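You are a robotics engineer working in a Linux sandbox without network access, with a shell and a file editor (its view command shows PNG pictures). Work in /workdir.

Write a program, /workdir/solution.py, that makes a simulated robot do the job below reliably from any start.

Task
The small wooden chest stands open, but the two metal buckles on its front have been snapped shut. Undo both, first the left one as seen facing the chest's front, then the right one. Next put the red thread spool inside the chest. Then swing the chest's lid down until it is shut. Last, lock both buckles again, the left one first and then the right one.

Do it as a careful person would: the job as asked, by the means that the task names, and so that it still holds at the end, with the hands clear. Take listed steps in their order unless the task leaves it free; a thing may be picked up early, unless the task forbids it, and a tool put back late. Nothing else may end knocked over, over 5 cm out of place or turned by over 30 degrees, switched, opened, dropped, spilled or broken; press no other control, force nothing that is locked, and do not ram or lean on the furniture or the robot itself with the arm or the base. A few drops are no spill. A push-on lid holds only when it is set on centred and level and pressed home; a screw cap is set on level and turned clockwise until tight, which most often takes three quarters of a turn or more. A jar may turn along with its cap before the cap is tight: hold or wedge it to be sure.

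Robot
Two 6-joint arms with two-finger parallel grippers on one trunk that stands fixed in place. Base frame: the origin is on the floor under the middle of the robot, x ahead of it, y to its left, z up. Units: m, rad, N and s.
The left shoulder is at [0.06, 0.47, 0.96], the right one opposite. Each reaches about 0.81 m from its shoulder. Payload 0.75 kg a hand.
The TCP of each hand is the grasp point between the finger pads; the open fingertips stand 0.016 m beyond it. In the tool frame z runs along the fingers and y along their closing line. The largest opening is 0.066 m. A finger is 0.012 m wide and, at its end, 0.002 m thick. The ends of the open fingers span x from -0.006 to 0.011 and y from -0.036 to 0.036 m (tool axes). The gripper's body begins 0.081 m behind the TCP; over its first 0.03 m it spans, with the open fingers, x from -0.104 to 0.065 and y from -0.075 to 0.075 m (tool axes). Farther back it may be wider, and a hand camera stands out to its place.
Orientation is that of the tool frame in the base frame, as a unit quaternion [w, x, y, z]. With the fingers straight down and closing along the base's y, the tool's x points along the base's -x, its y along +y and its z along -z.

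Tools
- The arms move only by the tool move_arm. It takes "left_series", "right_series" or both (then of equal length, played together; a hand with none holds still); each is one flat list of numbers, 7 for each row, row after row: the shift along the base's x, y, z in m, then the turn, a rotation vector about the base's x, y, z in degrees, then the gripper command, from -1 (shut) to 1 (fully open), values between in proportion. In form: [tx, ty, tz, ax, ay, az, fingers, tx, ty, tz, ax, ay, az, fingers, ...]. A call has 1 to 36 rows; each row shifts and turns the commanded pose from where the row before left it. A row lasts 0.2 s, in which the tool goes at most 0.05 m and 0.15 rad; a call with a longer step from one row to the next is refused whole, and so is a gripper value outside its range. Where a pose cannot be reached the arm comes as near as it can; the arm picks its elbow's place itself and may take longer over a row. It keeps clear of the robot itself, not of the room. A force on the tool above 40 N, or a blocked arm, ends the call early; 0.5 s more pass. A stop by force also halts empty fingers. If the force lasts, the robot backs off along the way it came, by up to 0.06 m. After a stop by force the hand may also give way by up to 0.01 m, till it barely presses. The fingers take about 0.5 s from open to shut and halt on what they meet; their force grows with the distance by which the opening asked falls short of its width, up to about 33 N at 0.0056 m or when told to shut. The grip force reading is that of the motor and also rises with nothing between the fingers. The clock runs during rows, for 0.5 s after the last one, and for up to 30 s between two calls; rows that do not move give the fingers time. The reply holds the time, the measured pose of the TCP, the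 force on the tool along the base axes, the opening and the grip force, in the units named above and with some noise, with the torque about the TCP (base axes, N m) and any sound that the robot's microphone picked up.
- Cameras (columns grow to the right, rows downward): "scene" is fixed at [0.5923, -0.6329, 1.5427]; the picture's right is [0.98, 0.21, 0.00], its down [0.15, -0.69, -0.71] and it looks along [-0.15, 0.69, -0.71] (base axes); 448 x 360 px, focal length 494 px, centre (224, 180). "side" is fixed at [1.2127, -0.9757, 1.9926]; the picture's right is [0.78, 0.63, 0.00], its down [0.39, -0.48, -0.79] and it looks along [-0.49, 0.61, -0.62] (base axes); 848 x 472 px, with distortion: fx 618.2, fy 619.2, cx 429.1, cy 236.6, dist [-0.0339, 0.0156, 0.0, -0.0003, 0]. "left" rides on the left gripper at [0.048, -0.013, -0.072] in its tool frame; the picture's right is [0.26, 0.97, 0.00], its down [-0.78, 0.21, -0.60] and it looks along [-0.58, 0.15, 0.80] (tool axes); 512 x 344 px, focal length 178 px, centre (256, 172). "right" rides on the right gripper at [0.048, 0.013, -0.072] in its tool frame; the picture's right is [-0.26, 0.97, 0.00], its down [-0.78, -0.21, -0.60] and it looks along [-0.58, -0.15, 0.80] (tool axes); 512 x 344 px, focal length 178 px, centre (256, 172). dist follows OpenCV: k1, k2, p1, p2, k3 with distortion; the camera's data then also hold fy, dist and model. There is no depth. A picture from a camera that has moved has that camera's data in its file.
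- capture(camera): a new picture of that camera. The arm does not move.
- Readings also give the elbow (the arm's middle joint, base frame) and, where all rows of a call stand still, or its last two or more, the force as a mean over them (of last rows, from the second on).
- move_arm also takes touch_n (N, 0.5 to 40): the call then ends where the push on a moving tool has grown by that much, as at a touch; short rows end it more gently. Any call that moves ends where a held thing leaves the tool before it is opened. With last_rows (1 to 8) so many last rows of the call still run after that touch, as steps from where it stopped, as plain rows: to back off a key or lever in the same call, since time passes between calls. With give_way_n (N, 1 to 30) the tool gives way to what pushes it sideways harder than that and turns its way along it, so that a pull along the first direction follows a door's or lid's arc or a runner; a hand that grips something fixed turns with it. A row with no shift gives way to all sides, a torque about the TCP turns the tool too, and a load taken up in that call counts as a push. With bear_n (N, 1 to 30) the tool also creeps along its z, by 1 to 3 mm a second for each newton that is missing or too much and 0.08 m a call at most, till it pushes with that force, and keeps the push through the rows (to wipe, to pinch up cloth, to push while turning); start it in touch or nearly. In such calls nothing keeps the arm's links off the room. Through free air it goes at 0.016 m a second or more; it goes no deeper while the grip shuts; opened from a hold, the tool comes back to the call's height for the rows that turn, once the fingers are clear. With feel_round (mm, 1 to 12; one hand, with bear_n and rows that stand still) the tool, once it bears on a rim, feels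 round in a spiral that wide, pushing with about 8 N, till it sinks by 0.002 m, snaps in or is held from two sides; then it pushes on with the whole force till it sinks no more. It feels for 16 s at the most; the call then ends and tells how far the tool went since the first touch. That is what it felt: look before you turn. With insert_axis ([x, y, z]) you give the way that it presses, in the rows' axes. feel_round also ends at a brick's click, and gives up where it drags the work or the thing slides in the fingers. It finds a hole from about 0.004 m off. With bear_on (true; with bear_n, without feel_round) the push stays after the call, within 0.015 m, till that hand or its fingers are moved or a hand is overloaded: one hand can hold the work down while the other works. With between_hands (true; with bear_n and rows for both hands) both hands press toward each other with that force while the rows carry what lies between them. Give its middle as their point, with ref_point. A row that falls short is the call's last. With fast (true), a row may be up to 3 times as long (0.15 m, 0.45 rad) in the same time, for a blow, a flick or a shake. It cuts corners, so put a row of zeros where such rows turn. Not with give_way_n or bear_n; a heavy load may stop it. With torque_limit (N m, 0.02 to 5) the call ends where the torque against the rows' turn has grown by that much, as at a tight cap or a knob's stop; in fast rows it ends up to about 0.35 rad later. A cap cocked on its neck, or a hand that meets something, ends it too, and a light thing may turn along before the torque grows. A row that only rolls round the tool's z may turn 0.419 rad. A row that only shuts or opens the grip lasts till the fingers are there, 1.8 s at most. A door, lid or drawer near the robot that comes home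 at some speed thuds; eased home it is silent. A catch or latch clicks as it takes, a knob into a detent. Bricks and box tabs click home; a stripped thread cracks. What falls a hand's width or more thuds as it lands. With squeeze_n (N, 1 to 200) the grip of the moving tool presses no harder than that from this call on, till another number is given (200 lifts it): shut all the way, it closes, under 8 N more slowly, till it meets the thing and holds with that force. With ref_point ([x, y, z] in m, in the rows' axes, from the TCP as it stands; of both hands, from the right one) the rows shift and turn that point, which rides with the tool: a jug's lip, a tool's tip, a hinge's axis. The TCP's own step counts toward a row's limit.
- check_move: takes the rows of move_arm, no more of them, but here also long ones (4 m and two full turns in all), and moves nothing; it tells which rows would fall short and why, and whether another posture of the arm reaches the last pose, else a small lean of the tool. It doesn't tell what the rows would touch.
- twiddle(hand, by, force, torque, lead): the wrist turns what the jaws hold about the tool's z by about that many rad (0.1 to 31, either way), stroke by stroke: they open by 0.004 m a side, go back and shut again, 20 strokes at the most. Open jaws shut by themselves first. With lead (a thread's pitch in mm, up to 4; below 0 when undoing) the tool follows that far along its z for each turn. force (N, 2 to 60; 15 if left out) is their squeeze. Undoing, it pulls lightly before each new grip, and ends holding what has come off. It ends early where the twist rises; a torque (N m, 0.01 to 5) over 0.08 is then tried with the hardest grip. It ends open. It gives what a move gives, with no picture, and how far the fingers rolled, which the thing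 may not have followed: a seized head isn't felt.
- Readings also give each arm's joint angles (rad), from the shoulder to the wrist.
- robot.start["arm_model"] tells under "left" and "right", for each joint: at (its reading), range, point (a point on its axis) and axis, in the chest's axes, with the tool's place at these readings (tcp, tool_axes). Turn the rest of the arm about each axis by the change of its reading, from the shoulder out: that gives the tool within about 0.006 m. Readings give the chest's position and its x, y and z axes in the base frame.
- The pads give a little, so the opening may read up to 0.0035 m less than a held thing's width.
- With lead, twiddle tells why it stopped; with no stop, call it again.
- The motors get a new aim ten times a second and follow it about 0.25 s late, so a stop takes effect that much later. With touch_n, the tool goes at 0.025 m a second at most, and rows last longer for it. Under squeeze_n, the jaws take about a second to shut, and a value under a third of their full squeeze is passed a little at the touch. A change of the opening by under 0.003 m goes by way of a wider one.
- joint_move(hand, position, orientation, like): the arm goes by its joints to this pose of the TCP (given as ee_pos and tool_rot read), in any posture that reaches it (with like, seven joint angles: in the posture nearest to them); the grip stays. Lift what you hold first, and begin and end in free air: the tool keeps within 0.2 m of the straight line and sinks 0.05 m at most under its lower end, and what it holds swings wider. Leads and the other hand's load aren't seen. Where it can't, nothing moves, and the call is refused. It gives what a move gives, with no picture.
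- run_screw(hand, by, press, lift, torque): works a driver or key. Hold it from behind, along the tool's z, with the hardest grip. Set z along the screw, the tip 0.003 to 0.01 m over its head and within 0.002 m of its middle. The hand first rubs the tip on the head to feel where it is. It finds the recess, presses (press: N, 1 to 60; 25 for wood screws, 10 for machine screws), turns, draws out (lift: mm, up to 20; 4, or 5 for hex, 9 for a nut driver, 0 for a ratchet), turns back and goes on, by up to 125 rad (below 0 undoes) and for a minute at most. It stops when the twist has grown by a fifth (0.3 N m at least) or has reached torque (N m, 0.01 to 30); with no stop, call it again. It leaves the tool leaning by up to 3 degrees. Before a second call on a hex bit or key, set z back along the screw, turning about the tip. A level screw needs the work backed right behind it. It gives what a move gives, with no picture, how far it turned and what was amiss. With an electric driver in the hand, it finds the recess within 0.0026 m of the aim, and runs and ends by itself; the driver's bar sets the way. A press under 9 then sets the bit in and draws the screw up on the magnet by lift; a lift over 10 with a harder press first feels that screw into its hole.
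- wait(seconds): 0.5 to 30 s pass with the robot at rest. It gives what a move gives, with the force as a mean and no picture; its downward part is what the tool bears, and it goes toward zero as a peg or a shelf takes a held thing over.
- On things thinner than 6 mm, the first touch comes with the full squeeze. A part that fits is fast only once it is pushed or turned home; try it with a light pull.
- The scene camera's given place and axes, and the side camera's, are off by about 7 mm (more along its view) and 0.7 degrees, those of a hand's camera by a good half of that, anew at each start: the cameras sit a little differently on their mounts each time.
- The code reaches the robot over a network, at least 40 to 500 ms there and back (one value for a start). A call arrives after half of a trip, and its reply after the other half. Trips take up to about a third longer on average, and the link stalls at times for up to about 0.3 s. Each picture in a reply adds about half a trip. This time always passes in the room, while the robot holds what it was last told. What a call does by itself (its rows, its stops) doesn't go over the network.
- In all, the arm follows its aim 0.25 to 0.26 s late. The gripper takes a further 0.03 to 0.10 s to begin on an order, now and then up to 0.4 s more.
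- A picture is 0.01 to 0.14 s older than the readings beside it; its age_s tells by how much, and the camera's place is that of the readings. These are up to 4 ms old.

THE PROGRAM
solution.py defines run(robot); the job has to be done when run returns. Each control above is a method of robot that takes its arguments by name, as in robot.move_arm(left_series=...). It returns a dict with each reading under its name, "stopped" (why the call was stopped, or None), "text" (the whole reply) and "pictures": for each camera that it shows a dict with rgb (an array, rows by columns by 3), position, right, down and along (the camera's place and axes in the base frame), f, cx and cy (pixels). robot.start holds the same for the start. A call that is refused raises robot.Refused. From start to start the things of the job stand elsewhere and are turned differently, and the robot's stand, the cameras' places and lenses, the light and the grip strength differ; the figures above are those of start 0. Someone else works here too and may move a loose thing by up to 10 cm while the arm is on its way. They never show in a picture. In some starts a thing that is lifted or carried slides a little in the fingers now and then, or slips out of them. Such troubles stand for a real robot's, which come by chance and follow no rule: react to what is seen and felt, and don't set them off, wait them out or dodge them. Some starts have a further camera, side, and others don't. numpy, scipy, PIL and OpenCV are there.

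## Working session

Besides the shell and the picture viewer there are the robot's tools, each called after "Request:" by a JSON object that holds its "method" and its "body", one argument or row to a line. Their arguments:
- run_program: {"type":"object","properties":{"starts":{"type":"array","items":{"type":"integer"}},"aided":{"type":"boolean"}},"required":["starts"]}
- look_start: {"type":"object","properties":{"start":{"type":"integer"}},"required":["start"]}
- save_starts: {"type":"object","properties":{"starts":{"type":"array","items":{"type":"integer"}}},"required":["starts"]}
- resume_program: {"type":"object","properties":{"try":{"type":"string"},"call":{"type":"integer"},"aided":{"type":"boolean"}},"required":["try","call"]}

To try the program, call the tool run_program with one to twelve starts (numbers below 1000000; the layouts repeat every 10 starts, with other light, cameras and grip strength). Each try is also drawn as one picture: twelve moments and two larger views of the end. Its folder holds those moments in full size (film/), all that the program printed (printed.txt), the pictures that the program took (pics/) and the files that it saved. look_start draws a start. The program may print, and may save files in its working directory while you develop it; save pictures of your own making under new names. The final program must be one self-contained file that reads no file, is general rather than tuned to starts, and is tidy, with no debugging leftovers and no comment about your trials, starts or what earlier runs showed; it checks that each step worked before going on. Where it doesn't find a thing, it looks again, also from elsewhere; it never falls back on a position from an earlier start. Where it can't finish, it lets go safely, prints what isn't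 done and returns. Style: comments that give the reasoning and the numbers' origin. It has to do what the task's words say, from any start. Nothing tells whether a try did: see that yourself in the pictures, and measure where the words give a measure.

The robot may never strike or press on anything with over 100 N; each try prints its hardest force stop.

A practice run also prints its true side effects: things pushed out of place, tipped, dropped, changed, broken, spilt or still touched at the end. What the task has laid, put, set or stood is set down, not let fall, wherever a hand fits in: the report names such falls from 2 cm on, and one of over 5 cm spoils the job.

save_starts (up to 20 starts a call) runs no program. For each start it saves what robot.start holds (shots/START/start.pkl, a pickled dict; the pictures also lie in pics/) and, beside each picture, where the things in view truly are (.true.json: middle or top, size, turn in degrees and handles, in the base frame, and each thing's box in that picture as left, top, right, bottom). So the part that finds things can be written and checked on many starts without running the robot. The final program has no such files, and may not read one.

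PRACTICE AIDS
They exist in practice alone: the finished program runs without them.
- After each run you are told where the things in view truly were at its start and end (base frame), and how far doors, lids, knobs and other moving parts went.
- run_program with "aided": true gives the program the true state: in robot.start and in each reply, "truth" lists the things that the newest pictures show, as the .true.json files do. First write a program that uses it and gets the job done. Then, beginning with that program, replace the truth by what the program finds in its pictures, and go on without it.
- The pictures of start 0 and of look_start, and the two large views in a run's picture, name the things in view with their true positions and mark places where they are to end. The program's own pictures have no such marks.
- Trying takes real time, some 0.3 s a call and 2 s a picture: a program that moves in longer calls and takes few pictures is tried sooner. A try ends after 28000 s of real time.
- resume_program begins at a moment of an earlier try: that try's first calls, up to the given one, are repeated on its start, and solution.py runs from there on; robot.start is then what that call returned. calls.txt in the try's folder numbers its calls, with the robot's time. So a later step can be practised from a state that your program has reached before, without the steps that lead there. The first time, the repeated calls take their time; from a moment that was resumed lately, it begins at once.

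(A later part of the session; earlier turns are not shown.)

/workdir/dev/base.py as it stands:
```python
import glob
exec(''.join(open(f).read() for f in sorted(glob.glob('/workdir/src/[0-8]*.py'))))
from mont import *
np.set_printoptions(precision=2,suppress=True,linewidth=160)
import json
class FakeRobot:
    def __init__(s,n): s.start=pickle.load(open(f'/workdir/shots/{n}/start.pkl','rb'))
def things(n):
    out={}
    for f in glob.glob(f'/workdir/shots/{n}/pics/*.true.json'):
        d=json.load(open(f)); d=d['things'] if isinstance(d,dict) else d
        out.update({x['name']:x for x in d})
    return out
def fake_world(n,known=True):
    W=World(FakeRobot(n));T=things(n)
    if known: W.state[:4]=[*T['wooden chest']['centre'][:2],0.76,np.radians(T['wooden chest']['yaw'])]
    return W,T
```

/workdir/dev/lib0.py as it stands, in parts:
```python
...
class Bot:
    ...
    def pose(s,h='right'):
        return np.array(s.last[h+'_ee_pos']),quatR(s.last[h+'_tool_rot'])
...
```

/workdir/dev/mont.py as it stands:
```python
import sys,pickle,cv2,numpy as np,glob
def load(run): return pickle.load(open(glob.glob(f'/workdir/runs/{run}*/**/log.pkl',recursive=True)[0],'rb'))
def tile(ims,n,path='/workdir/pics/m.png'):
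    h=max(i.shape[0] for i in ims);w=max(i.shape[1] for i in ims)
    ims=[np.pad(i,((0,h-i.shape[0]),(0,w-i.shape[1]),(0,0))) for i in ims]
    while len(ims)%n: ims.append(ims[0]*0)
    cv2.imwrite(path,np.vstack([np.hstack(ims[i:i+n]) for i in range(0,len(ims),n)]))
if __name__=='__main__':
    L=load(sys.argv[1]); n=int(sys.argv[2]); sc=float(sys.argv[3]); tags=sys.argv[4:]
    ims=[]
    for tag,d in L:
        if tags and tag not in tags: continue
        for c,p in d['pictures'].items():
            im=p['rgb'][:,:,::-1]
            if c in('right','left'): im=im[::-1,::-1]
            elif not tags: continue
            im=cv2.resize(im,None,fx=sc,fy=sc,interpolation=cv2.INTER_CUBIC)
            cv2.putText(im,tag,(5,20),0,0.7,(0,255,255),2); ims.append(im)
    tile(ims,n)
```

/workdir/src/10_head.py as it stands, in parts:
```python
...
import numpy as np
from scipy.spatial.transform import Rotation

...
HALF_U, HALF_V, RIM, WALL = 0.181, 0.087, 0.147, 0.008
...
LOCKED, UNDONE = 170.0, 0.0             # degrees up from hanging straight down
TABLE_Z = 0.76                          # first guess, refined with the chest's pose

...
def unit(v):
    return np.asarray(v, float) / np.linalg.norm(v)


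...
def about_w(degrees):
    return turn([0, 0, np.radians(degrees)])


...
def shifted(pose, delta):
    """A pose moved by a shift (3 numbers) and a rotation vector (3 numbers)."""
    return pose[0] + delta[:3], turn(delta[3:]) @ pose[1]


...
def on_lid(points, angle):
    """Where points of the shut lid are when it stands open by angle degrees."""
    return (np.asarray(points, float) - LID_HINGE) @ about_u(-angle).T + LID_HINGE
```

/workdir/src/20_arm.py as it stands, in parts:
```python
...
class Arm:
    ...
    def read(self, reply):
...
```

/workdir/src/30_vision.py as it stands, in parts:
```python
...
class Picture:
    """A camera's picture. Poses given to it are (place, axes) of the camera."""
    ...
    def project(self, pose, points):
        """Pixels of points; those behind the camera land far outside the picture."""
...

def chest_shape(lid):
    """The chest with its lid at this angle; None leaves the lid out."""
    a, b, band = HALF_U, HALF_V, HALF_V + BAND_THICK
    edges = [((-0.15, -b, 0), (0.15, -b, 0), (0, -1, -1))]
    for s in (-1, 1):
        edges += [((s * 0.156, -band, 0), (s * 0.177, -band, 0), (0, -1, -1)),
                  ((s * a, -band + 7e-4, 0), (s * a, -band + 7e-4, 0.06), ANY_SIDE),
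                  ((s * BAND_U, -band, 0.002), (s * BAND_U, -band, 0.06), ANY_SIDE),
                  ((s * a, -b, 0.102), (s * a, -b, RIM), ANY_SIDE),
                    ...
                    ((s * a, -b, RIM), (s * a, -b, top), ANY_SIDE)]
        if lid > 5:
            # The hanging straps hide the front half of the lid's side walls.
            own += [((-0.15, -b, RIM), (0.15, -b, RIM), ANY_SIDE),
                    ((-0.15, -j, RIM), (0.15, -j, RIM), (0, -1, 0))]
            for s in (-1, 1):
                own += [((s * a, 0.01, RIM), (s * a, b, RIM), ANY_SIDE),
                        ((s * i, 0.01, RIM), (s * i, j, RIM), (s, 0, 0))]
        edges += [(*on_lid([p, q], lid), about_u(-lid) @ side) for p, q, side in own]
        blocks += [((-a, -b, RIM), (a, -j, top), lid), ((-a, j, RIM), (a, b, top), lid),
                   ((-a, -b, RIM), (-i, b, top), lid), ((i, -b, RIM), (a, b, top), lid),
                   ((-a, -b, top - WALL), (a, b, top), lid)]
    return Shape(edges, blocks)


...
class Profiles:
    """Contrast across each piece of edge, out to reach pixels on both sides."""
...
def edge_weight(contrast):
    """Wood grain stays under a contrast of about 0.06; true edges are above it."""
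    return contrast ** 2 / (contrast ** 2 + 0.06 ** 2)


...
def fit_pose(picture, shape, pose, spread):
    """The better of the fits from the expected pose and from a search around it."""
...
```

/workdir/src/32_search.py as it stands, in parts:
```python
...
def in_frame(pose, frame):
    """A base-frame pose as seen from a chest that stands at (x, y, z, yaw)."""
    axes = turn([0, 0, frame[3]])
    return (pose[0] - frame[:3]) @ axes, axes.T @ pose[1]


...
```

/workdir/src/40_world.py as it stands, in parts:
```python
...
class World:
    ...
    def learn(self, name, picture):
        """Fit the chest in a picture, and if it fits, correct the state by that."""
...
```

View /workdir/pics/m.png

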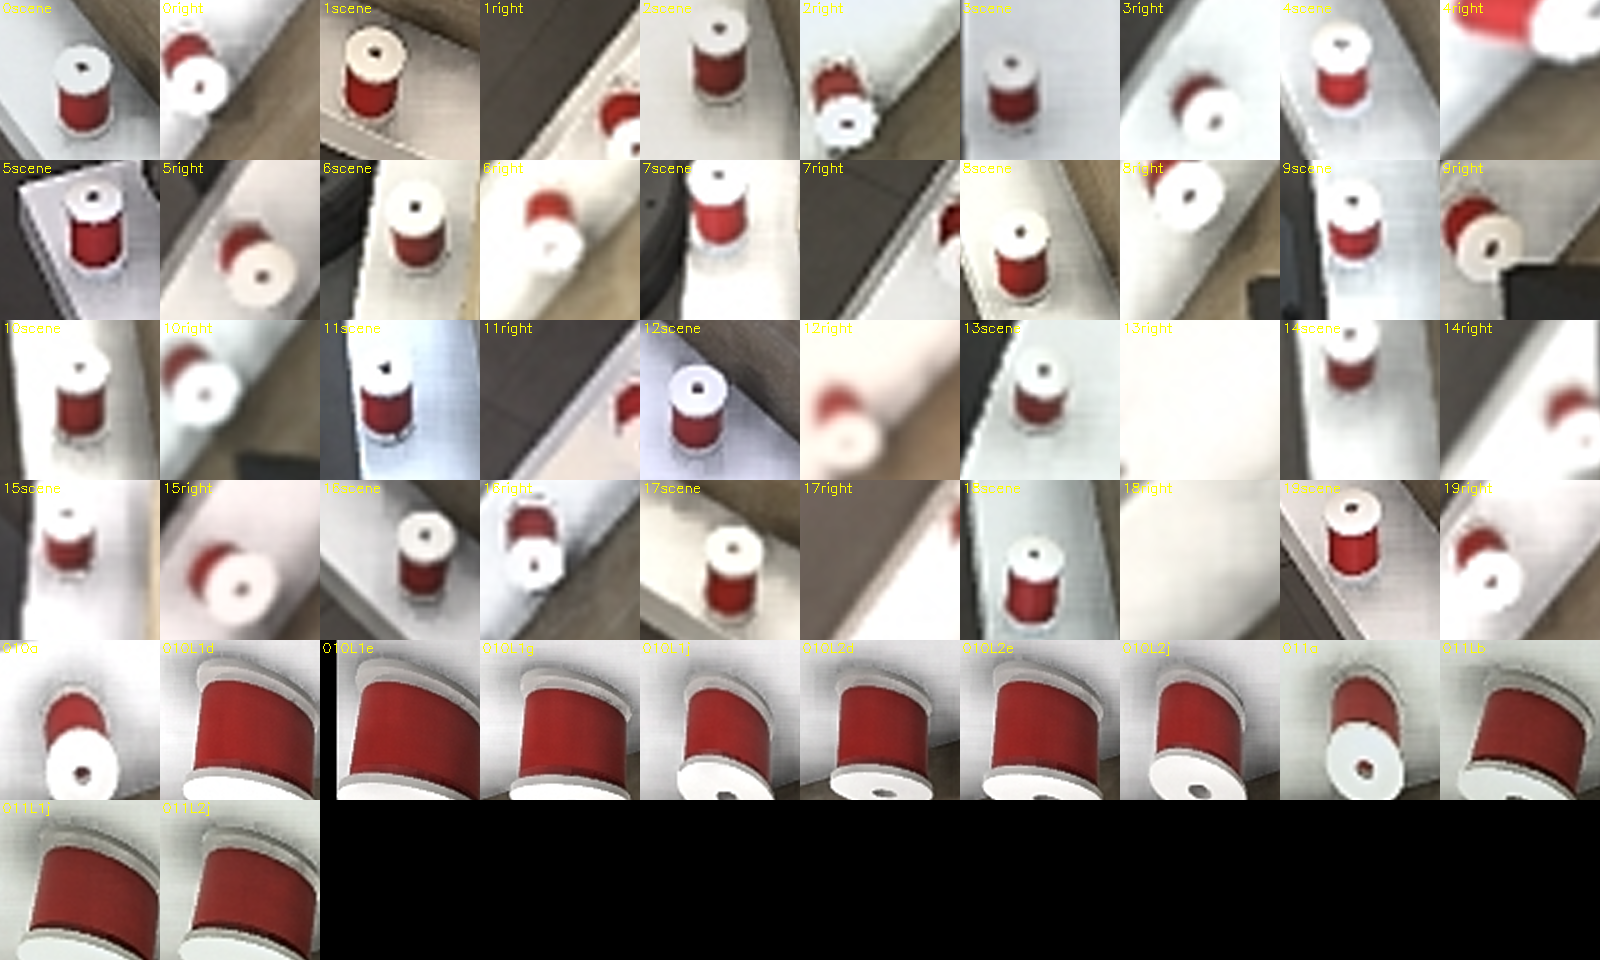

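```bash
cd /workdir; cat >> src/32_search.py <<'E'
def lid_scores(picture, angles):
    """How well the lid's own edges show in the picture, for each angle it might have."""
    scores = []
    for angle in angles:
        pieces = chest_shape(angle, body=False).pieces(picture, picture.pose, 14)
        if len(pieces) == 0:
            scores.append(0.0)
            continue
        contrast = Profiles(picture, picture.pose, pieces, 1).contrast.max(1)
        # The 10 keeps an angle from winning with only a few pieces in view.
        scores.append(edge_weight(contrast).sum() / (len(pieces) + 10))
    return np.array(scores)


def red_blobs(picture):
    """Masks of the picture's pure red patches; reddish wood has more green than blue."""
    r, g, b = np.moveaxis(picture.smooth, 2, 0)
    red = (np.maximum(g, b) < 0.68 * r) & (np.abs(g - b) < 0.14 * r) & (r > 45)
    count, labels, stats, _ = cv2.connectedComponentsWithStats(
        (red & (picture.covered == 0)).astype(np.uint8))
    largest = 1 + np.argsort(-stats[1:, cv2.CC_STAT_AREA])[:12]
    return [labels == i for i in largest if stats[i, cv2.CC_STAT_AREA] >= 12]


def thread_mask(picture, centre, axis):
    """Where the spool's thread would show, with the spool at centre and along axis."""
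    side = unit(np.cross(axis, [0.3, 0.5, 0.8]))
    angles = np.linspace(0, 2 * np.pi, 20, endpoint=False)[:, None]
    ring = np.cos(angles) * side + np.sin(angles) * np.cross(axis, side)
    mask = np.zeros_like(picture.covered)

    def draw(radius, ends, value):
        points = np.concatenate([centre + radius * ring + end * axis for end in ends])
        pixels = np.round(picture.project(picture.pose, points) * 8).astype(np.int32)
        cv2.fillConvexPoly(mask, cv2.convexHull(pixels), value, cv2.LINE_8, 3)

    draw(THREAD_RADIUS, (-THREAD_HALF, THREAD_HALF), 1)
    facing = (picture.pose[0] - centre) @ axis
    if abs(facing) > THREAD_HALF:       # the nearer flange hides some of the thread
        draw(SPOOL_RADIUS, np.sign(facing) * np.array([THREAD_HALF, SPOOL_HALF]), 0)
    return (mask > 0) & (picture.covered == 0)


def overlap(a, b):
    return np.count_nonzero(a & b) / max(np.count_nonzero(a | b), 1)


def spool_on(picture, blob, floor, axis):
    """Centre of a spool that rests on this level and shows as the blob, and how well it does."""
    height = floor + (SPOOL_HALF if axis[2] else SPOOL_RADIUS)

    def beneath(mask):
        moments = cv2.moments(mask.astype(np.uint8))
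        ray = picture.ray(picture.pose, np.array([moments["m10"], moments["m01"]]) / moments["m00"])
        return picture.pose[0] + ray * (height - picture.pose[0][2]) / ray[2]

    centre = aim = beneath(blob)
    for _ in range(4):
        mask = thread_mask(picture, centre, axis)
        if not mask.any():
            return centre, 0.0
        centre = centre + aim - beneath(mask)
    return centre, overlap(mask, blob)


def spot_spool(picture):
    """(match, centre, axis) of the best spool in a picture, standing or lying, or None."""
    axes = [UP] + [about_w(a) @ [1, 0, 0] for a in range(0, 180, 15)]
    found = []
    for blob in red_blobs(picture):
        for floor, in_chest in ((0, False), (0.04, True), (BOX_TOP, True)):
            for axis in axes:
                centre, match = spool_on(picture, blob, floor, axis)
                if over_chest(centre) == in_chest and np.linalg.norm(centre) < 0.45:
                    # Where both fit about as well, standing is the likelier.
                    found.append((match + 0.05 * axis[2], centre, axis))
    best = max(found, key=lambda entry: entry[0], default=None)
    return best if best and best[0] > 0.55 else None


E
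python3 - <<'E'
s=open('/workdir/src/10_head.py').read()
s=s.replace("TABLE_Z =","""BOX_TOP = 0.109                         # the closed box that fills the chest's right third
SPOOL_RADIUS, SPOOL_HALF = 0.014, 0.0215
THREAD_RADIUS, THREAD_HALF = 0.0125, 0.018
UP = np.array([0.0, 0.0, 1.0])
TABLE_Z =""")
s+='''def over_chest(point):
    return bool(abs(point[0]) < HALF_U and abs(point[1]) < HALF_V)


'''
open('/workdir/src/10_head.py','w').write(s)
s=open('/workdir/src/30_vision.py').read()
s=s.replace('def chest_shape(lid):','def chest_shape(lid, body=True):').replace("        edges += [(*on_lid([p, q], lid)","        edges = (edges if body else []) + [(*on_lid([p, q], lid)")
open('/workdir/src/30_vision.py','w').write(s)
E
cd dev; cat > v6.py <<'E'
from base import *
import time
for n in range(20):
    W,T=fake_world(n)
    for cam in ('scene','side'):
        W,T=fake_world(n);c=in_frame((np.array(T['thread spool']['centre']),np.eye(3)),W.state[:4])[0]
        P=Picture(W.robot.start['pictures'][cam]);W.learn(cam,P);t=time.time();r=spot_spool(P)
        print(n,cam,'%.2f'%P.found,len(red_blobs(P)),'%.1fs'%(time.time()-t),r and ('%.2f'%r[0],(r[1]-c)*1000,r[2]))
for r in ('010','011'):
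    k=0
    for t,d in load(r):
        if 'right' in d['pictures'] and 'thread spool' in d['truth'] and d['found']>0.75 and k<12:
            P=Picture(d['pictures']['right']);c=in_frame((np.array(d['truth']['thread spool']['centre']),np.eye(3)),np.r_[d['truth']['wooden chest']['centre'][:2],0.76,np.radians(d['truth']['wooden chest']['yaw'])])[0];k+=1
            P.pose=d['pose'];P.covered=d['covered'];x=spot_spool(P);print(r,t,x and ('%.2f'%x[0],(x[1]-c)*1000,x[2]))
E
cat > v7.py <<'E'
from base import *
import time
A=np.arange(0,100,1.)
for r in ('010','011'):
    for t,d in load(r):
        L=d['truth'].get('chest lid',{}).get('now')
        if L is None or (L>90 and t not in('a','w','la')): continue
        for cam,p in d['pictures'].items():
            P=Picture(p);P.pose=d['pose'];P.covered=d['covered'];t0=time.time()
            if cam=='scene':
                P.pose=shifted(P.pose,fit_pose(P,chest_shape(None),P.pose,np.diag([.008]*3+[.01]*3)**2)[0])
            s=lid_scores(P,A);pk=[i for i in range(len(A)) if s[i]==s[max(0,i-3):i+4].max()];pk=sorted(pk,key=lambda i:-s[i])[:3]
            print(r,t,cam,'%.2f'%d['found'],d['lid'],'true',L,[(int(A[i]),round(float(s[i]),2)) for i in pk],'%.1fs'%(time.time()-t0))
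E
export OMP_NUM_THREADS=1 OPENBLAS_NUM_THREADS=1; (timeout 400 python3 -u v6.py > /tmp/v6.txt 2>&1 &  timeout 400 python3 -u v7.py > /tmp/v7.txt 2>&1; wait); cat /tmp/v6.txt /tmp/v7.txt
```

```text
0 scene 0.78 2 0.3s ('0.68', array([-1.7, -0.7,  0.5]), array([0., 0., 1.]))
0 side 0.78 5 1.1s ('0.59', array([-2.44, -2.3 ,  0.5 ]), array([0., 0., 1.]))
1 scene 0.76 4 0.8s ('0.79', array([-1.17,  0.96,  0.5 ]), array([0., 0., 1.]))
1 side 0.74 7 1.8s ('0.72', array([-1.83, -0.66,  0.5 ]), array([0., 0., 1.]))
2 scene 0.81 3 0.6s ('0.64', array([-3.28, -1.61,  0.5 ]), array([0., 0., 1.]))
2 side 0.82 4 1.3s ('0.79', array([-3.43,  0.7 ,  0.5 ]), array([0., 0., 1.]))
3 scene 0.75 3 0.5s ('0.71', array([368.05, 452.39,   0.5 ]), array([0., 0., 1.]))
3 side 0.74 7 2.4s ('0.75', array([-3.37, -1.49,  0.5 ]), array([0., 0., 1.]))
4 scene 0.73 3 0.7s ('0.66', array([-1.48, -1.48,  0.5 ]), array([0., 0., 1.]))
4 side 0.71 4 1.4s ('0.81', array([-4.06, -0.32,  0.5 ]), array([0., 0., 1.]))
5 scene 0.80 4 0.8s ('0.77', array([-4.25, -0.13,  0.5 ]), array([0., 0., 1.]))
5 side 0.69 4 1.3s None
6 scene 0.75 1 0.2s None
6 side 0.72 7 2.2s ('0.79', array([-0.23, -0.09,  0.5 ]), array([0., 0., 1.]))
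7 scene 0.67 1 0.2s ('0.66', array([-2.29, -2.6 ,  0.5 ]), array([0., 0., 1.]))
7 side 0.72 7 2.2s ('0.83', array([-0.86, -1.84,  0.5 ]), array([0., 0., 1.]))
8 scene 0.80 5 1.1s ('0.73', array([-1.54, -1.51,  0.5 ]), array([0., 0., 1.]))
8 side 0.73 4 1.3s ('0.73', array([-0.86,  0.49,  0.5 ]), array([0., 0., 1.]))
9 scene 0.73 1 0.2s ('0.57', array([-3.74, -0.92,  0.5 ]), array([0., 0., 1.]))
9 side 0.71 4 1.4s ('0.88', array([-3.19,  1.52,  0.5 ]), array([0., 0., 1.]))
10 scene 0.76 1 0.2s None
10 side 0.80 4 1.1s ('0.80', array([-1.69,  0.44,  0.5 ]), array([0., 0., 1.]))
11 scene 0.78 1 0.2s ('0.57', array([-1.01, -1.5 ,  0.5 ]), array([0., 0., 1.]))
11 side 0.75 2 0.5s None
12 scene 0.80 7 1.1s ('0.55', array([-1.66, -0.87,  0.5 ]), array([0., 0., 1.]))
12 side 0.77 4 1.1s None
13 scene 0.77 1 0.2s None
13 side 0.74 8 2.6s ('0.83', array([-2.89, -0.4 ,  0.5 ]), array([0., 0., 1.]))
14 scene 0.80 3 0.6s None
14 side 0.75 8 2.5s ('0.78', array([-0.45, -0.18,  0.5 ]), array([0., 0., 1.]))
15 scene 0.77 1 0.2s None
15 side 0.81 5 1.8s ('0.72', array([-1.88, -0.4 ,  0.5 ]), array([0., 0., 1.]))
16 scene 0.81 2 0.4s None
16 side 0.55 5 1.7s ('0.73', array([1.65, 0.67, 0.5 ]), array([0., 0., 1.]))
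17 scene 0.82 2 0.4s ('0.65', array([-1.01, -0.1 ,  0.5 ]), array([0., 0., 1.]))
17 side 0.71 3 0.8s None
18 scene 0.76 2 0.4s ('0.66', array([-2.29, -0.73,  0.5 ]), array([0., 0., 1.]))
18 side 0.77 5 1.5s ('0.63', array([ 0.01, -0.25,  0.5 ]), array([0., 0., 1.]))
19 scene 0.77 3 0.4s ('0.77', array([-4.25, -0.87,  0.5 ]), array([0., 0., 1.]))
19 side 0.78 4 1.2s ('0.80', array([-4.24,  1.64,  0.5 ]), array([0., 0., 1.]))
010 a ('0.71', array([ 0.71, -2.01,  0.5 ]), array([0., 0., 1.]))
010 L1d ('0.90', array([ 2.06, -1.43,  0.5 ]), array([0., 0., 1.]))
010 L1e ('0.91', array([ 1.55, -1.39,  0.5 ]), array([0., 0., 1.]))
010 L1g ('0.91', array([ 2.01, -1.08,  0.5 ]), array([0., 0., 1.]))
010 L1j ('0.86', array([ 0.88, -1.6 ,  0.5 ]), array([0., 0., 1.]))
010 L2d ('0.90', array([ 2.74, -0.85,  0.5 ]), array([0., 0., 1.]))
010 L2e ('0.91', array([ 2.14, -1.22,  0.5 ]), array([0., 0., 1.]))
010 L2j ('0.87', array([ 1.41, -0.4 ,  0.5 ]), array([0., 0., 1.]))
010 Rb None
010 R1d None
010 R1e None
010 R1g None
011 a ('0.74', array([ 0.42, -0.89,  0.5 ]), array([0., 0., 1.]))
011 Lb ('0.84', array([ 1.69, -1.18,  0.5 ]), array([0., 0., 1.]))
011 L1d ('0.83', array([ 7.47,  0.47, -7.  ]), array([-0.71,  0.71,  0.  ]))
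011 L1g ('0.81', array([ 9.07,  2.12, -7.  ]), array([-0.71,  0.71,  0.  ]))
011 L1j ('0.86', array([ 1.96, -0.7 ,  0.5 ]), array([0., 0., 1.]))
011 L2g None
011 L2j ('0.87', array([ 2.17, -0.84,  0.5 ]), array([0., 0., 1.]))
011 Rb None
011 R1d None
011 R1g None
011 R1j None
011 R2g None
010 a right 0.85 95.0 true 95.0 [(86, 0.61), (71, 0.45), (28, 0.44)] 0.7s
010 w right 0.80 95.0 true 95.0 [(99, 0.58), (15, 0.48), (4, 0.43)] 0.7s
010 la left 0.80 95.0 true 95.0 [(95, 0.55), (35, 0.43), (40, 0.4)] 0.7s
010 l52 left 0.62 None true 44.0 [(38, 0.35), (9, 0.19), (15, 0.16)] 1.0s
010 r52 right 0.82 None true 43.9 [(45, 0.61), (15, 0.57), (4, 0.56)] 1.0s
010 s1 right 0.66 43.9 true 43.1 [(9, 0.68), (20, 0.67), (1, 0.6)] 0.9s
010 s2 right 0.62 43.9 true 42.6 [(17, 0.63), (6, 0.59), (0, 0.52)] 1.0s
010 s3 right 0.70 43.9 true 42.2 [(17, 0.67), (8, 0.61), (1, 0.48)] 1.0s
010 s4 right 0.55 43.9 true 40.5 [(9, 0.59), (19, 0.59), (0, 0.49)] 0.9s
010 s5 right 0.54 43.9 true 41.1 [(18, 0.72), (8, 0.51), (0, 0.33)] 0.8s
010 t1 left 0.55 43.9 true 41.4 [(37, 0.38), (22, 0.31), (3, 0.19)] 1.1s
010 t2 left 0.53 43.9 true 41.7 [(36, 0.44), (40, 0.43), (49, 0.29)] 1.0s
010 t3 right 0.41 43.9 true 41.8 [(18, 0.74), (8, 0.51), (0, 0.23)] 1.1s
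010 u1 right 0.50 None true 25.4 [(10, 0.64), (0, 0.37), (99, 0.36)] 1.0s
010 u2 left 0.60 None true 25.2 [(21, 0.54), (7, 0.23), (32, 0.17)] 0.9s
010 u3 left 0.67 None true 24.9 [(23, 0.67), (1, 0.35), (10, 0.29)] 0.9s
010 u4 right 0.60 None true 15.9 [(15, 0.18), (22, 0.12), (38, 0.01)] 0.9s
010 u5 left 0.76 None true 15.9 [(15, 0.65), (2, 0.26), (7, 0.18)] 1.1s
010 u6 right 0.59 0 true 16.0 [(18, 0.45), (6, 0.43), (14, 0.31)] 1.0s
010 u7j right 0.62 0 true 16.0 [(17, 0.56), (8, 0.44), (4, 0.43)] 0.9s
010 u8 right 0.63 0 true 16.0 [(16, 0.65), (0, 0.57), (11, 0.5)] 0.8s
010 Lbb right 0.77 0 true 16.0 [(16, 0.6), (4, 0.46), (9, 0.45)] 1.0s
010 L3d right 0.76 0 true 16.0 [(0, 0.32), (24, 0.28), (31, 0.28)] 0.9s
010 L3e right 0.74 0 true 16.0 [(26, 0.41), (12, 0.41), (20, 0.37)] 0.9s
010 L3g right 0.83 0 true 16.0 [(99, 0.54), (94, 0.54), (65, 0.54)] 1.0s
010 L3j right 0.65 0 true 16.0 [(16, 0.6), (5, 0.46), (99, 0.27)] 0.9s
010 L4d right 0.83 0 true 16.0 [(97, 0.56), (92, 0.54), (85, 0.54)] 0.9s
010 L4e right 0.82 0 true 16.0 [(93, 0.54), (83, 0.54), (55, 0.54)] 1.0s
010 L4g right 0.82 0 true 16.0 [(1, 0.57), (15, 0.55), (75, 0.54)] 1.1s
010 L4j right 0.66 0 true 16.0 [(16, 0.58), (5, 0.44), (31, 0.26)] 0.9s
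010 L5d right 0.82 0 true 16.0 [(16, 0.63), (95, 0.58), (4, 0.56)] 0.9s
010 L5e right 0.78 0 true 16.0 [(99, 0.14), (14, 0.08), (8, 0.04)] 0.9s
010 L5g right 0.78 0 true 16.0 [(96, 0.22), (15, 0.14), (0, 0.08)] 0.7s
010 L5j right 0.69 0 true 16.0 [(16, 0.55), (5, 0.46), (29, 0.26)] 0.7s
010 Rbb right 0.64 0 true 16.0 [(17, 0.53), (8, 0.38), (29, 0.18)] 0.7s
010 R3d right 0.74 0 true 16.0 [(1, 0.04), (8, 0.02), (99, 0.01)] 0.6s
010 R3e right 0.74 0 true 16.0 [(0, 0.0), (1, 0.0), (2, 0.0)] 0.6s
010 R3g right 0.72 0 true 16.0 [(3, 0.15), (99, 0.03), (15, 0.0)] 0.6s
010 R3j right 0.64 0 true 16.0 [(17, 0.56), (5, 0.44), (99, 0.33)] 0.8s
010 R4d right 0.73 0 true 16.0 [(1, 0.43), (93, 0.35), (15, 0.21)] 0.7s
010 R4e right 0.71 0 true 16.0 [(0, 0.09), (99, 0.01), (13, 0.0)] 0.7s
010 R4g right 0.63 0 true 16.0 [(1, 0.36), (96, 0.23), (12, 0.19)] 0.7s
010 R4j right 0.64 0 true 16.0 [(17, 0.51), (5, 0.46), (93, 0.28)] 0.8s
010 R5d right 0.74 0 true 16.0 [(17, 0.4), (5, 0.36), (13, 0.26)] 0.9s
010 R5e right 0.74 0 true 16.0 [(0, 0.28), (13, 0.0), (14, 0.0)] 1.0s
010 R5g right 0.69 0 true 16.0 [(1, 0.33), (39, 0.01), (54, 0.0)] 0.9s
010 R5j right 0.65 0 true 16.0 [(17, 0.5), (5, 0.46), (95, 0.26)] 1.0s
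011 a right 0.87 95.0 true 95.0 [(88, 0.68), (27, 0.5), (71, 0.46)] 0.9s
011 w right 0.84 95.0 true 95.0 [(99, 0.59), (94, 0.54), (14, 0.49)] 0.7s
011 la left 0.78 95.0 true 95.0 [(93, 0.57), (58, 0.4), (25, 0.37)] 0.8s
011 r52 right 0.85 None true 44.8 [(44, 0.66), (3, 0.6), (15, 0.57)] 1.1s
011 c52 scene 0.00 None true 44.6 [(45, 0.71), (57, 0.64), (35, 0.46)] 1.1s
011 s1 right 0.72 44.6 true 43.9 [(18, 0.73), (7, 0.69), (2, 0.51)] 1.0s
011 s3 right 0.00 44.6 true 43.2 [(5, 0.59), (15, 0.59), (0, 0.5)] 1.0s
011 t2 left 0.00 44.6 true 44.8 [(7, 0.35), (97, 0.32), (32, 0.24)] 1.0s
011 t3 scene 0.00 44.6 true 44.8 [(45, 0.7), (57, 0.58), (35, 0.47)] 1.2s
011 u29 right 0.00 None true 32.8 [(2, 0.57), (13, 0.54), (73, 0.1)] 0.7s
011 v29 left 0.00 None true 32.1 [(43, 0.27), (32, 0.22), (19, 0.16)] 0.7s
011 u19 right 0.00 None true 26.3 [(6, 0.56), (94, 0.42), (63, 0.11)] 0.6s
011 v19 left 0.00 None true 26.4 [(15, 0.09), (25, 0.09), (6, 0.06)] 0.7s
011 u9 right 0.00 None true 25.9 [(6, 0.55), (93, 0.44), (57, 0.11)] 0.7s
011 v9 left 0.00 None true 25.9 [(19, 0.05), (6, 0.05), (99, 0.0)] 0.8s
011 u-1 right 0.00 None true 25.6 [(94, 0.47), (8, 0.37), (76, 0.11)] 0.8s
011 v-1 left 0.00 None true 25.6 [(10, 0.16), (51, 0.08), (33, 0.07)] 0.6s
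011 u6 right 0.71 0 true 3.3 [(4, 0.39), (94, 0.28), (15, 0.15)] 0.6s
011 u7j right 0.42 0 true -0.0 [(2, 0.44), (11, 0.38), (21, 0.33)] 0.6s
011 u8 right 0.62 0 true -0.0 [(0, 0.6), (10, 0.53), (24, 0.36)] 0.9s
011 Lbb right 0.65 0 true -0.0 [(0, 0.68), (11, 0.53), (5, 0.52)] 0.8s
011 L4d right 0.29 0 true -0.0 [(6, 0.18), (11, 0.12), (0, 0.1)] 0.9s
011 L4g right 0.61 0 true -0.0 [(11, 0.31), (0, 0.3), (25, 0.2)] 0.8s
011 L4j right 0.59 0 true -0.0 [(11, 0.59), (0, 0.56), (35, 0.02)] 1.0s
011 L5g right 0.28 0 true -0.0 [(15, 0.13), (1, 0.08), (29, 0.01)] 0.6s
011 L5j right 0.41 0 true -0.0 [(0, 0.35), (10, 0.33), (16, 0.07)] 0.7s
011 Rbb right 0.71 0 true -0.0 [(0, 0.57), (11, 0.45), (99, 0.01)] 0.6s
011 R4d right 0.52 0 true -0.0 [(20, 0.22), (78, 0.22), (83, 0.18)] 0.7s
011 R4g right 0.65 0 true -0.0 [(0, 0.28), (82, 0.02), (49, 0.02)] 0.7s
011 R4j right 0.43 0 true -0.0 [(0, 0.45), (11, 0.29), (93, 0.21)] 0.6s
011 R5g right 0.92 0 true -0.0 [(0, 0.0), (1, 0.0), (2, 0.0)] 0.7s
011 R5j right 0.64 0 true -0.0 [(0, 0.41), (12, 0.19), (89, 0.02)] 0.6s
```

```bash
cd /workdir; python3 - <<'E'
s=open('/workdir/src/30_vision.py').read()
s=s.replace('def chest_shape(lid, body=True):','def chest_shape(lid):').replace("        edges = (edges if body else []) + [(*on_lid([p, q], lid)","        edges += [(*on_lid([p, q], lid)")
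open('/workdir/src/30_vision.py','w').write(s)
s=open('/workdir/src/32_search.py').read()
a=s.index('def lid_scores');b=s.index('def red_blobs')
s=s[:a]+'''def lid_scores(picture, angles):
    """For each angle of the lid: the edges that show as they should, less those that don't."""
    scores = []
    for angle in angles:
        pieces = chest_shape(angle).pieces(picture, picture.pose, 14)
        weights = edge_weight(Profiles(picture, picture.pose, pieces, 1).contrast.max(1))
        scores.append(np.sum(weights - 0.45))
    return np.array(scores)


'''+s[b:]
s=s.replace("return [labels == i for i in largest if stats[i, cv2.CC_STAT_AREA] >= 12]","""# Blur fades a patch's outermost pixels, so they are added again.
    return [binary_dilation(labels == i) & (picture.covered == 0)
            for i in largest if stats[i, cv2.CC_STAT_AREA] >= 12]""").replace("count, labels, stats, _","_, labels, stats, _")
s=s.replace("np.linalg.norm(centre) < 0.45:","centre[1] < HALF_V and np.linalg.norm(centre) < 0.45:")
open('/workdir/src/32_search.py','w').write(s)
s=open('/workdir/src/10_head.py').read()
s=s.replace("from scipy.spatial","from scipy.ndimage import binary_dilation\nfrom scipy.spatial")
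open('/workdir/src/10_head.py','w').write(s)
E
cd dev; sed -i "s/if L is None or (L>90 and t not in('a','w','la')): continue/if t not in('a','w','la','r52','c52','s1','t3','u7j','u8','Lbb','Rbb','L4j','R4j','u5'): continue/" v7.py
export OMP_NUM_THREADS=1 OPENBLAS_NUM_THREADS=1; (timeout 400 python3 -u v6.py > /tmp/v6.txt 2>&1 &  timeout 400 python3 -u v7.py > /tmp/v7.txt 2>&1; wait); sed 's/array//g' /tmp/v6.txt | cut -c1-70 | paste - - ; cat /tmp/v7.txt
```

```text
0 scene 0.78 2 0.4s ('0.89', ([-1.96, -0.5 ,  0.5 ]), ([0., 0., 1.]))	0 side 0.78 5 1.8s ('0.84', ([-2.63, -2.24,  0.5 ]), ([0., 0., 1.]))
1 scene 0.76 4 0.9s ('0.94', ([-0.9 ,  1.49,  0.5 ]), ([0., 0., 1.]))	1 side 0.74 7 2.4s ('0.93', ([-2.  , -0.59,  0.5 ]), ([0., 0., 1.]))
2 scene 0.81 3 0.5s ('0.86', ([-3.24, -1.38,  0.5 ]), ([0., 0., 1.]))	2 side 0.82 4 1.3s ('0.94', ([-3.14,  0.66,  0.5 ]), ([0., 0., 1.]))
3 scene 0.75 3 0.6s ('0.77', ([-3.68, -1.97,  0.5 ]), ([0., 0., 1.]))	3 side 0.74 7 2.2s ('0.91', ([-3.54, -1.3 ,  0.5 ]), ([0., 0., 1.]))
4 scene 0.73 3 0.7s ('0.87', ([-1.77, -1.09,  0.5 ]), ([0., 0., 1.]))	4 side 0.71 4 1.3s ('0.87', ([-4.2 , -0.08,  0.5 ]), ([0., 0., 1.]))
5 scene 0.80 4 0.8s ('0.90', ([-4.44, -0.46,  0.5 ]), ([0., 0., 1.]))	5 side 0.69 4 1.4s ('0.88', ([-2.36,  0.55,  0.5 ]), ([0., 0., 1.]))
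6 scene 0.75 1 0.2s ('0.76', ([-1.73, -2.93,  0.5 ]), ([0., 0., 1.]))	6 side 0.72 7 2.5s ('0.95', ([-0.31,  0.15,  0.5 ]), ([0., 0., 1.]))
7 scene 0.67 1 0.2s ('0.86', ([-2.61, -2.93,  0.5 ]), ([0., 0., 1.]))	7 side 0.72 7 2.1s ('0.98', ([-0.98, -1.8 ,  0.5 ]), ([0., 0., 1.]))
8 scene 0.80 5 1.1s ('0.91', ([-1.3 , -1.73,  0.5 ]), ([0., 0., 1.]))	8 side 0.73 4 1.4s ('0.90', ([-0.94,  0.82,  0.5 ]), ([0., 0., 1.]))
9 scene 0.73 1 0.2s ('0.82', ([-3.41, -0.79,  0.5 ]), ([0., 0., 1.]))	9 side 0.71 4 1.4s ('0.92', ([-3.26,  1.89,  0.5 ]), ([0., 0., 1.]))
10 scene 0.76 1 0.2s ('0.80', ([-2.35, -0.66,  0.5 ]), ([0., 0., 1.]))	10 side 0.80 4 1.4s ('0.92', ([-2.67,  1.14,  0.5 ]), ([0., 0., 1.]))
11 scene 0.78 1 0.2s ('0.78', ([-0.9 , -1.86,  0.5 ]), ([0., 0., 1.]))	11 side 0.75 2 0.7s ('0.68', ([-2.43, -1.48,  0.5 ]), ([0., 0., 1.]))
12 scene 0.80 7 1.4s ('0.78', ([-2.03, -1.13,  0.5 ]), ([0., 0., 1.]))	12 side 0.77 4 1.4s ('0.79', ([-3.04, -1.13,  0.5 ]), ([0., 0., 1.]))
13 scene 0.77 1 0.2s ('0.61', ([-3.34, -1.49,  0.5 ]), ([0., 0., 1.]))	13 side 0.74 8 2.2s ('0.94', ([-2.7 , -0.11,  0.5 ]), ([0., 0., 1.]))
14 scene 0.80 3 0.4s ('0.64', ([-1.16, -1.87,  0.5 ]), ([0., 0., 1.]))	14 side 0.75 8 2.3s ('0.95', ([-0.42,  0.26,  0.5 ]), ([0., 0., 1.]))
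15 scene 0.77 1 0.2s ('0.80', ([-1.78, -1.41,  0.5 ]), ([0., 0., 1.]))	15 side 0.81 5 1.4s ('0.93', ([-2.03, -0.49,  0.5 ]), ([0., 0., 1.]))
16 scene 0.81 2 0.3s ('0.71', ([-0.8 , -0.07,  0.5 ]), ([0., 0., 1.]))	16 side 0.55 5 1.3s ('0.95', ([1.64, 0.86, 0.5 ]), ([0., 0., 1.]))
17 scene 0.82 2 0.3s ('0.85', ([-1.25,  0.2 ,  0.5 ]), ([0., 0., 1.]))	17 side 0.71 3 0.8s None
18 scene 0.76 2 0.4s ('0.92', ([-2.65, -0.7 ,  0.5 ]), ([0., 0., 1.]))	18 side 0.77 5 1.7s ('0.93', ([-0.74,  0.45,  0.5 ]), ([0., 0., 1.]))
19 scene 0.77 3 0.6s ('0.99', ([-4.51, -0.79,  0.5 ]), ([0., 0., 1.]))	19 side 0.78 4 1.2s ('0.95', ([-5.3 ,  1.34,  0.5 ]), ([0., 0., 1.]))
010 a ('0.92', ([ 1.01, -1.81,  0.5 ]), ([0., 0., 1.]))	010 L1d ('0.94', ([ 2.19, -1.35,  0.5 ]), ([0., 0., 1.]))
010 L1e ('0.94', ([ 1.7 , -1.31,  0.5 ]), ([0., 0., 1.]))	010 L1g ('0.94', ([ 2.22, -1.02,  0.5 ]), ([0., 0., 1.]))
010 L1j ('0.96', ([ 0.95, -1.49,  0.5 ]), ([0., 0., 1.]))	010 L2d ('0.95', ([ 2.88, -0.75,  0.5 ]), ([0., 0., 1.]))
010 L2e ('0.94', ([ 2.3 , -1.14,  0.5 ]), ([0., 0., 1.]))	010 L2j ('0.93', ([ 1.68, -0.56,  0.5 ]), ([0., 0., 1.]))
010 Rb None	010 R1d None
010 R1e None	010 R1g None
011 a ('0.94', ([ 0.4 , -0.63,  0.5 ]), ([0., 0., 1.]))	011 Lb ('0.94', ([ 1.83, -1.06,  0.5 ]), ([0., 0., 1.]))
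011 L1d ('0.85', ([ 2.03, -0.41,  0.5 ]), ([0., 0., 1.]))	011 L1g ('0.85', ([ 0.83, -0.14,  0.5 ]), ([0., 0., 1.]))
011 L1j ('0.94', ([ 2.27, -0.58,  0.5 ]), ([0., 0., 1.]))	011 L2g None
011 L2j ('0.94', ([ 2.37, -0.78,  0.5 ]), ([0., 0., 1.]))	011 Rb None
011 R1d None	011 R1g None
011 R1j None	011 R2g None
010 a right 0.85 95.0 true 95.0 [(86, 47.89), (71, 40.49), (28, 40.23)] 2.3s
010 w right 0.80 95.0 true 95.0 [(99, 46.01), (15, 44.58), (62, 41.85)] 2.1s
010 la left 0.80 95.0 true 95.0 [(95, 35.59), (65, 26.24), (77, 25.59)] 2.1s
010 r52 right 0.82 None true 43.9 [(15, 52.17), (45, 50.73), (21, 42.19)] 2.4s
010 s1 right 0.66 43.9 true 43.1 [(20, 27.84), (9, 17.14), (44, 11.93)] 2.1s
010 t3 right 0.41 43.9 true 41.8 [(19, 17.72), (8, 5.64), (36, 2.42)] 1.9s
010 u5 left 0.76 None true 15.9 [(15, 23.65), (7, 10.6), (2, 8.11)] 2.1s
010 u7j right 0.62 0 true 16.0 [(17, 22.94), (8, 18.89), (4, 18.84)] 2.2s
010 u8 right 0.63 0 true 16.0 [(16, 38.98), (11, 33.3), (1, 30.23)] 2.1s
010 Lbb right 0.77 0 true 16.0 [(16, 29.45), (4, 24.57), (9, 24.54)] 2.2s
010 L4j right 0.66 0 true 16.0 [(16, 31.15), (5, 25.62), (46, 19.73)] 2.0s
010 Rbb right 0.64 0 true 16.0 [(17, 20.8), (5, 17.31), (29, 10.17)] 2.1s
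010 R4j right 0.64 0 true 16.0 [(17, 19.41), (8, 17.64), (63, 13.32)] 2.1s
011 a right 0.87 95.0 true 95.0 [(88, 54.44), (27, 46.2), (71, 45.07)] 2.2s
011 w right 0.84 95.0 true 95.0 [(99, 47.28), (14, 46.08), (94, 45.9)] 2.1s
011 la left 0.78 95.0 true 95.0 [(93, 33.85), (73, 24.1), (58, 23.88)] 2.2s
011 r52 right 0.85 None true 44.8 [(15, 53.5), (44, 53.38), (21, 45.79)] 2.1s
011 c52 scene 0.00 None true 44.6 [(45, 42.87), (57, 39.77), (35, 30.63)] 2.6s
011 s1 right 0.72 44.6 true 43.9 [(18, 36.06), (7, 19.68), (37, 16.36)] 1.8s
011 t3 scene 0.00 44.6 true 44.8 [(45, 35.33), (57, 29.55), (35, 23.78)] 2.0s
011 u7j right 0.42 0 true -0.0 [(1, 4.43), (11, -0.92), (21, -5.99)] 1.9s
011 u8 right 0.62 0 true -0.0 [(0, 24.72), (10, 13.93), (24, -0.4)] 1.7s
011 Lbb right 0.65 0 true -0.0 [(0, 26.36), (11, 19.04), (17, 13.01)] 1.8s
011 L4j right 0.59 0 true -0.0 [(11, 21.67), (0, 18.0), (21, 2.05)] 1.8s
011 Rbb right 0.71 0 true -0.0 [(0, 18.9), (11, 4.46), (28, -4.83)] 1.6s
011 R4j right 0.43 0 true -0.0 [(0, 10.79), (93, 6.99), (85, 6.92)] 1.8s
```

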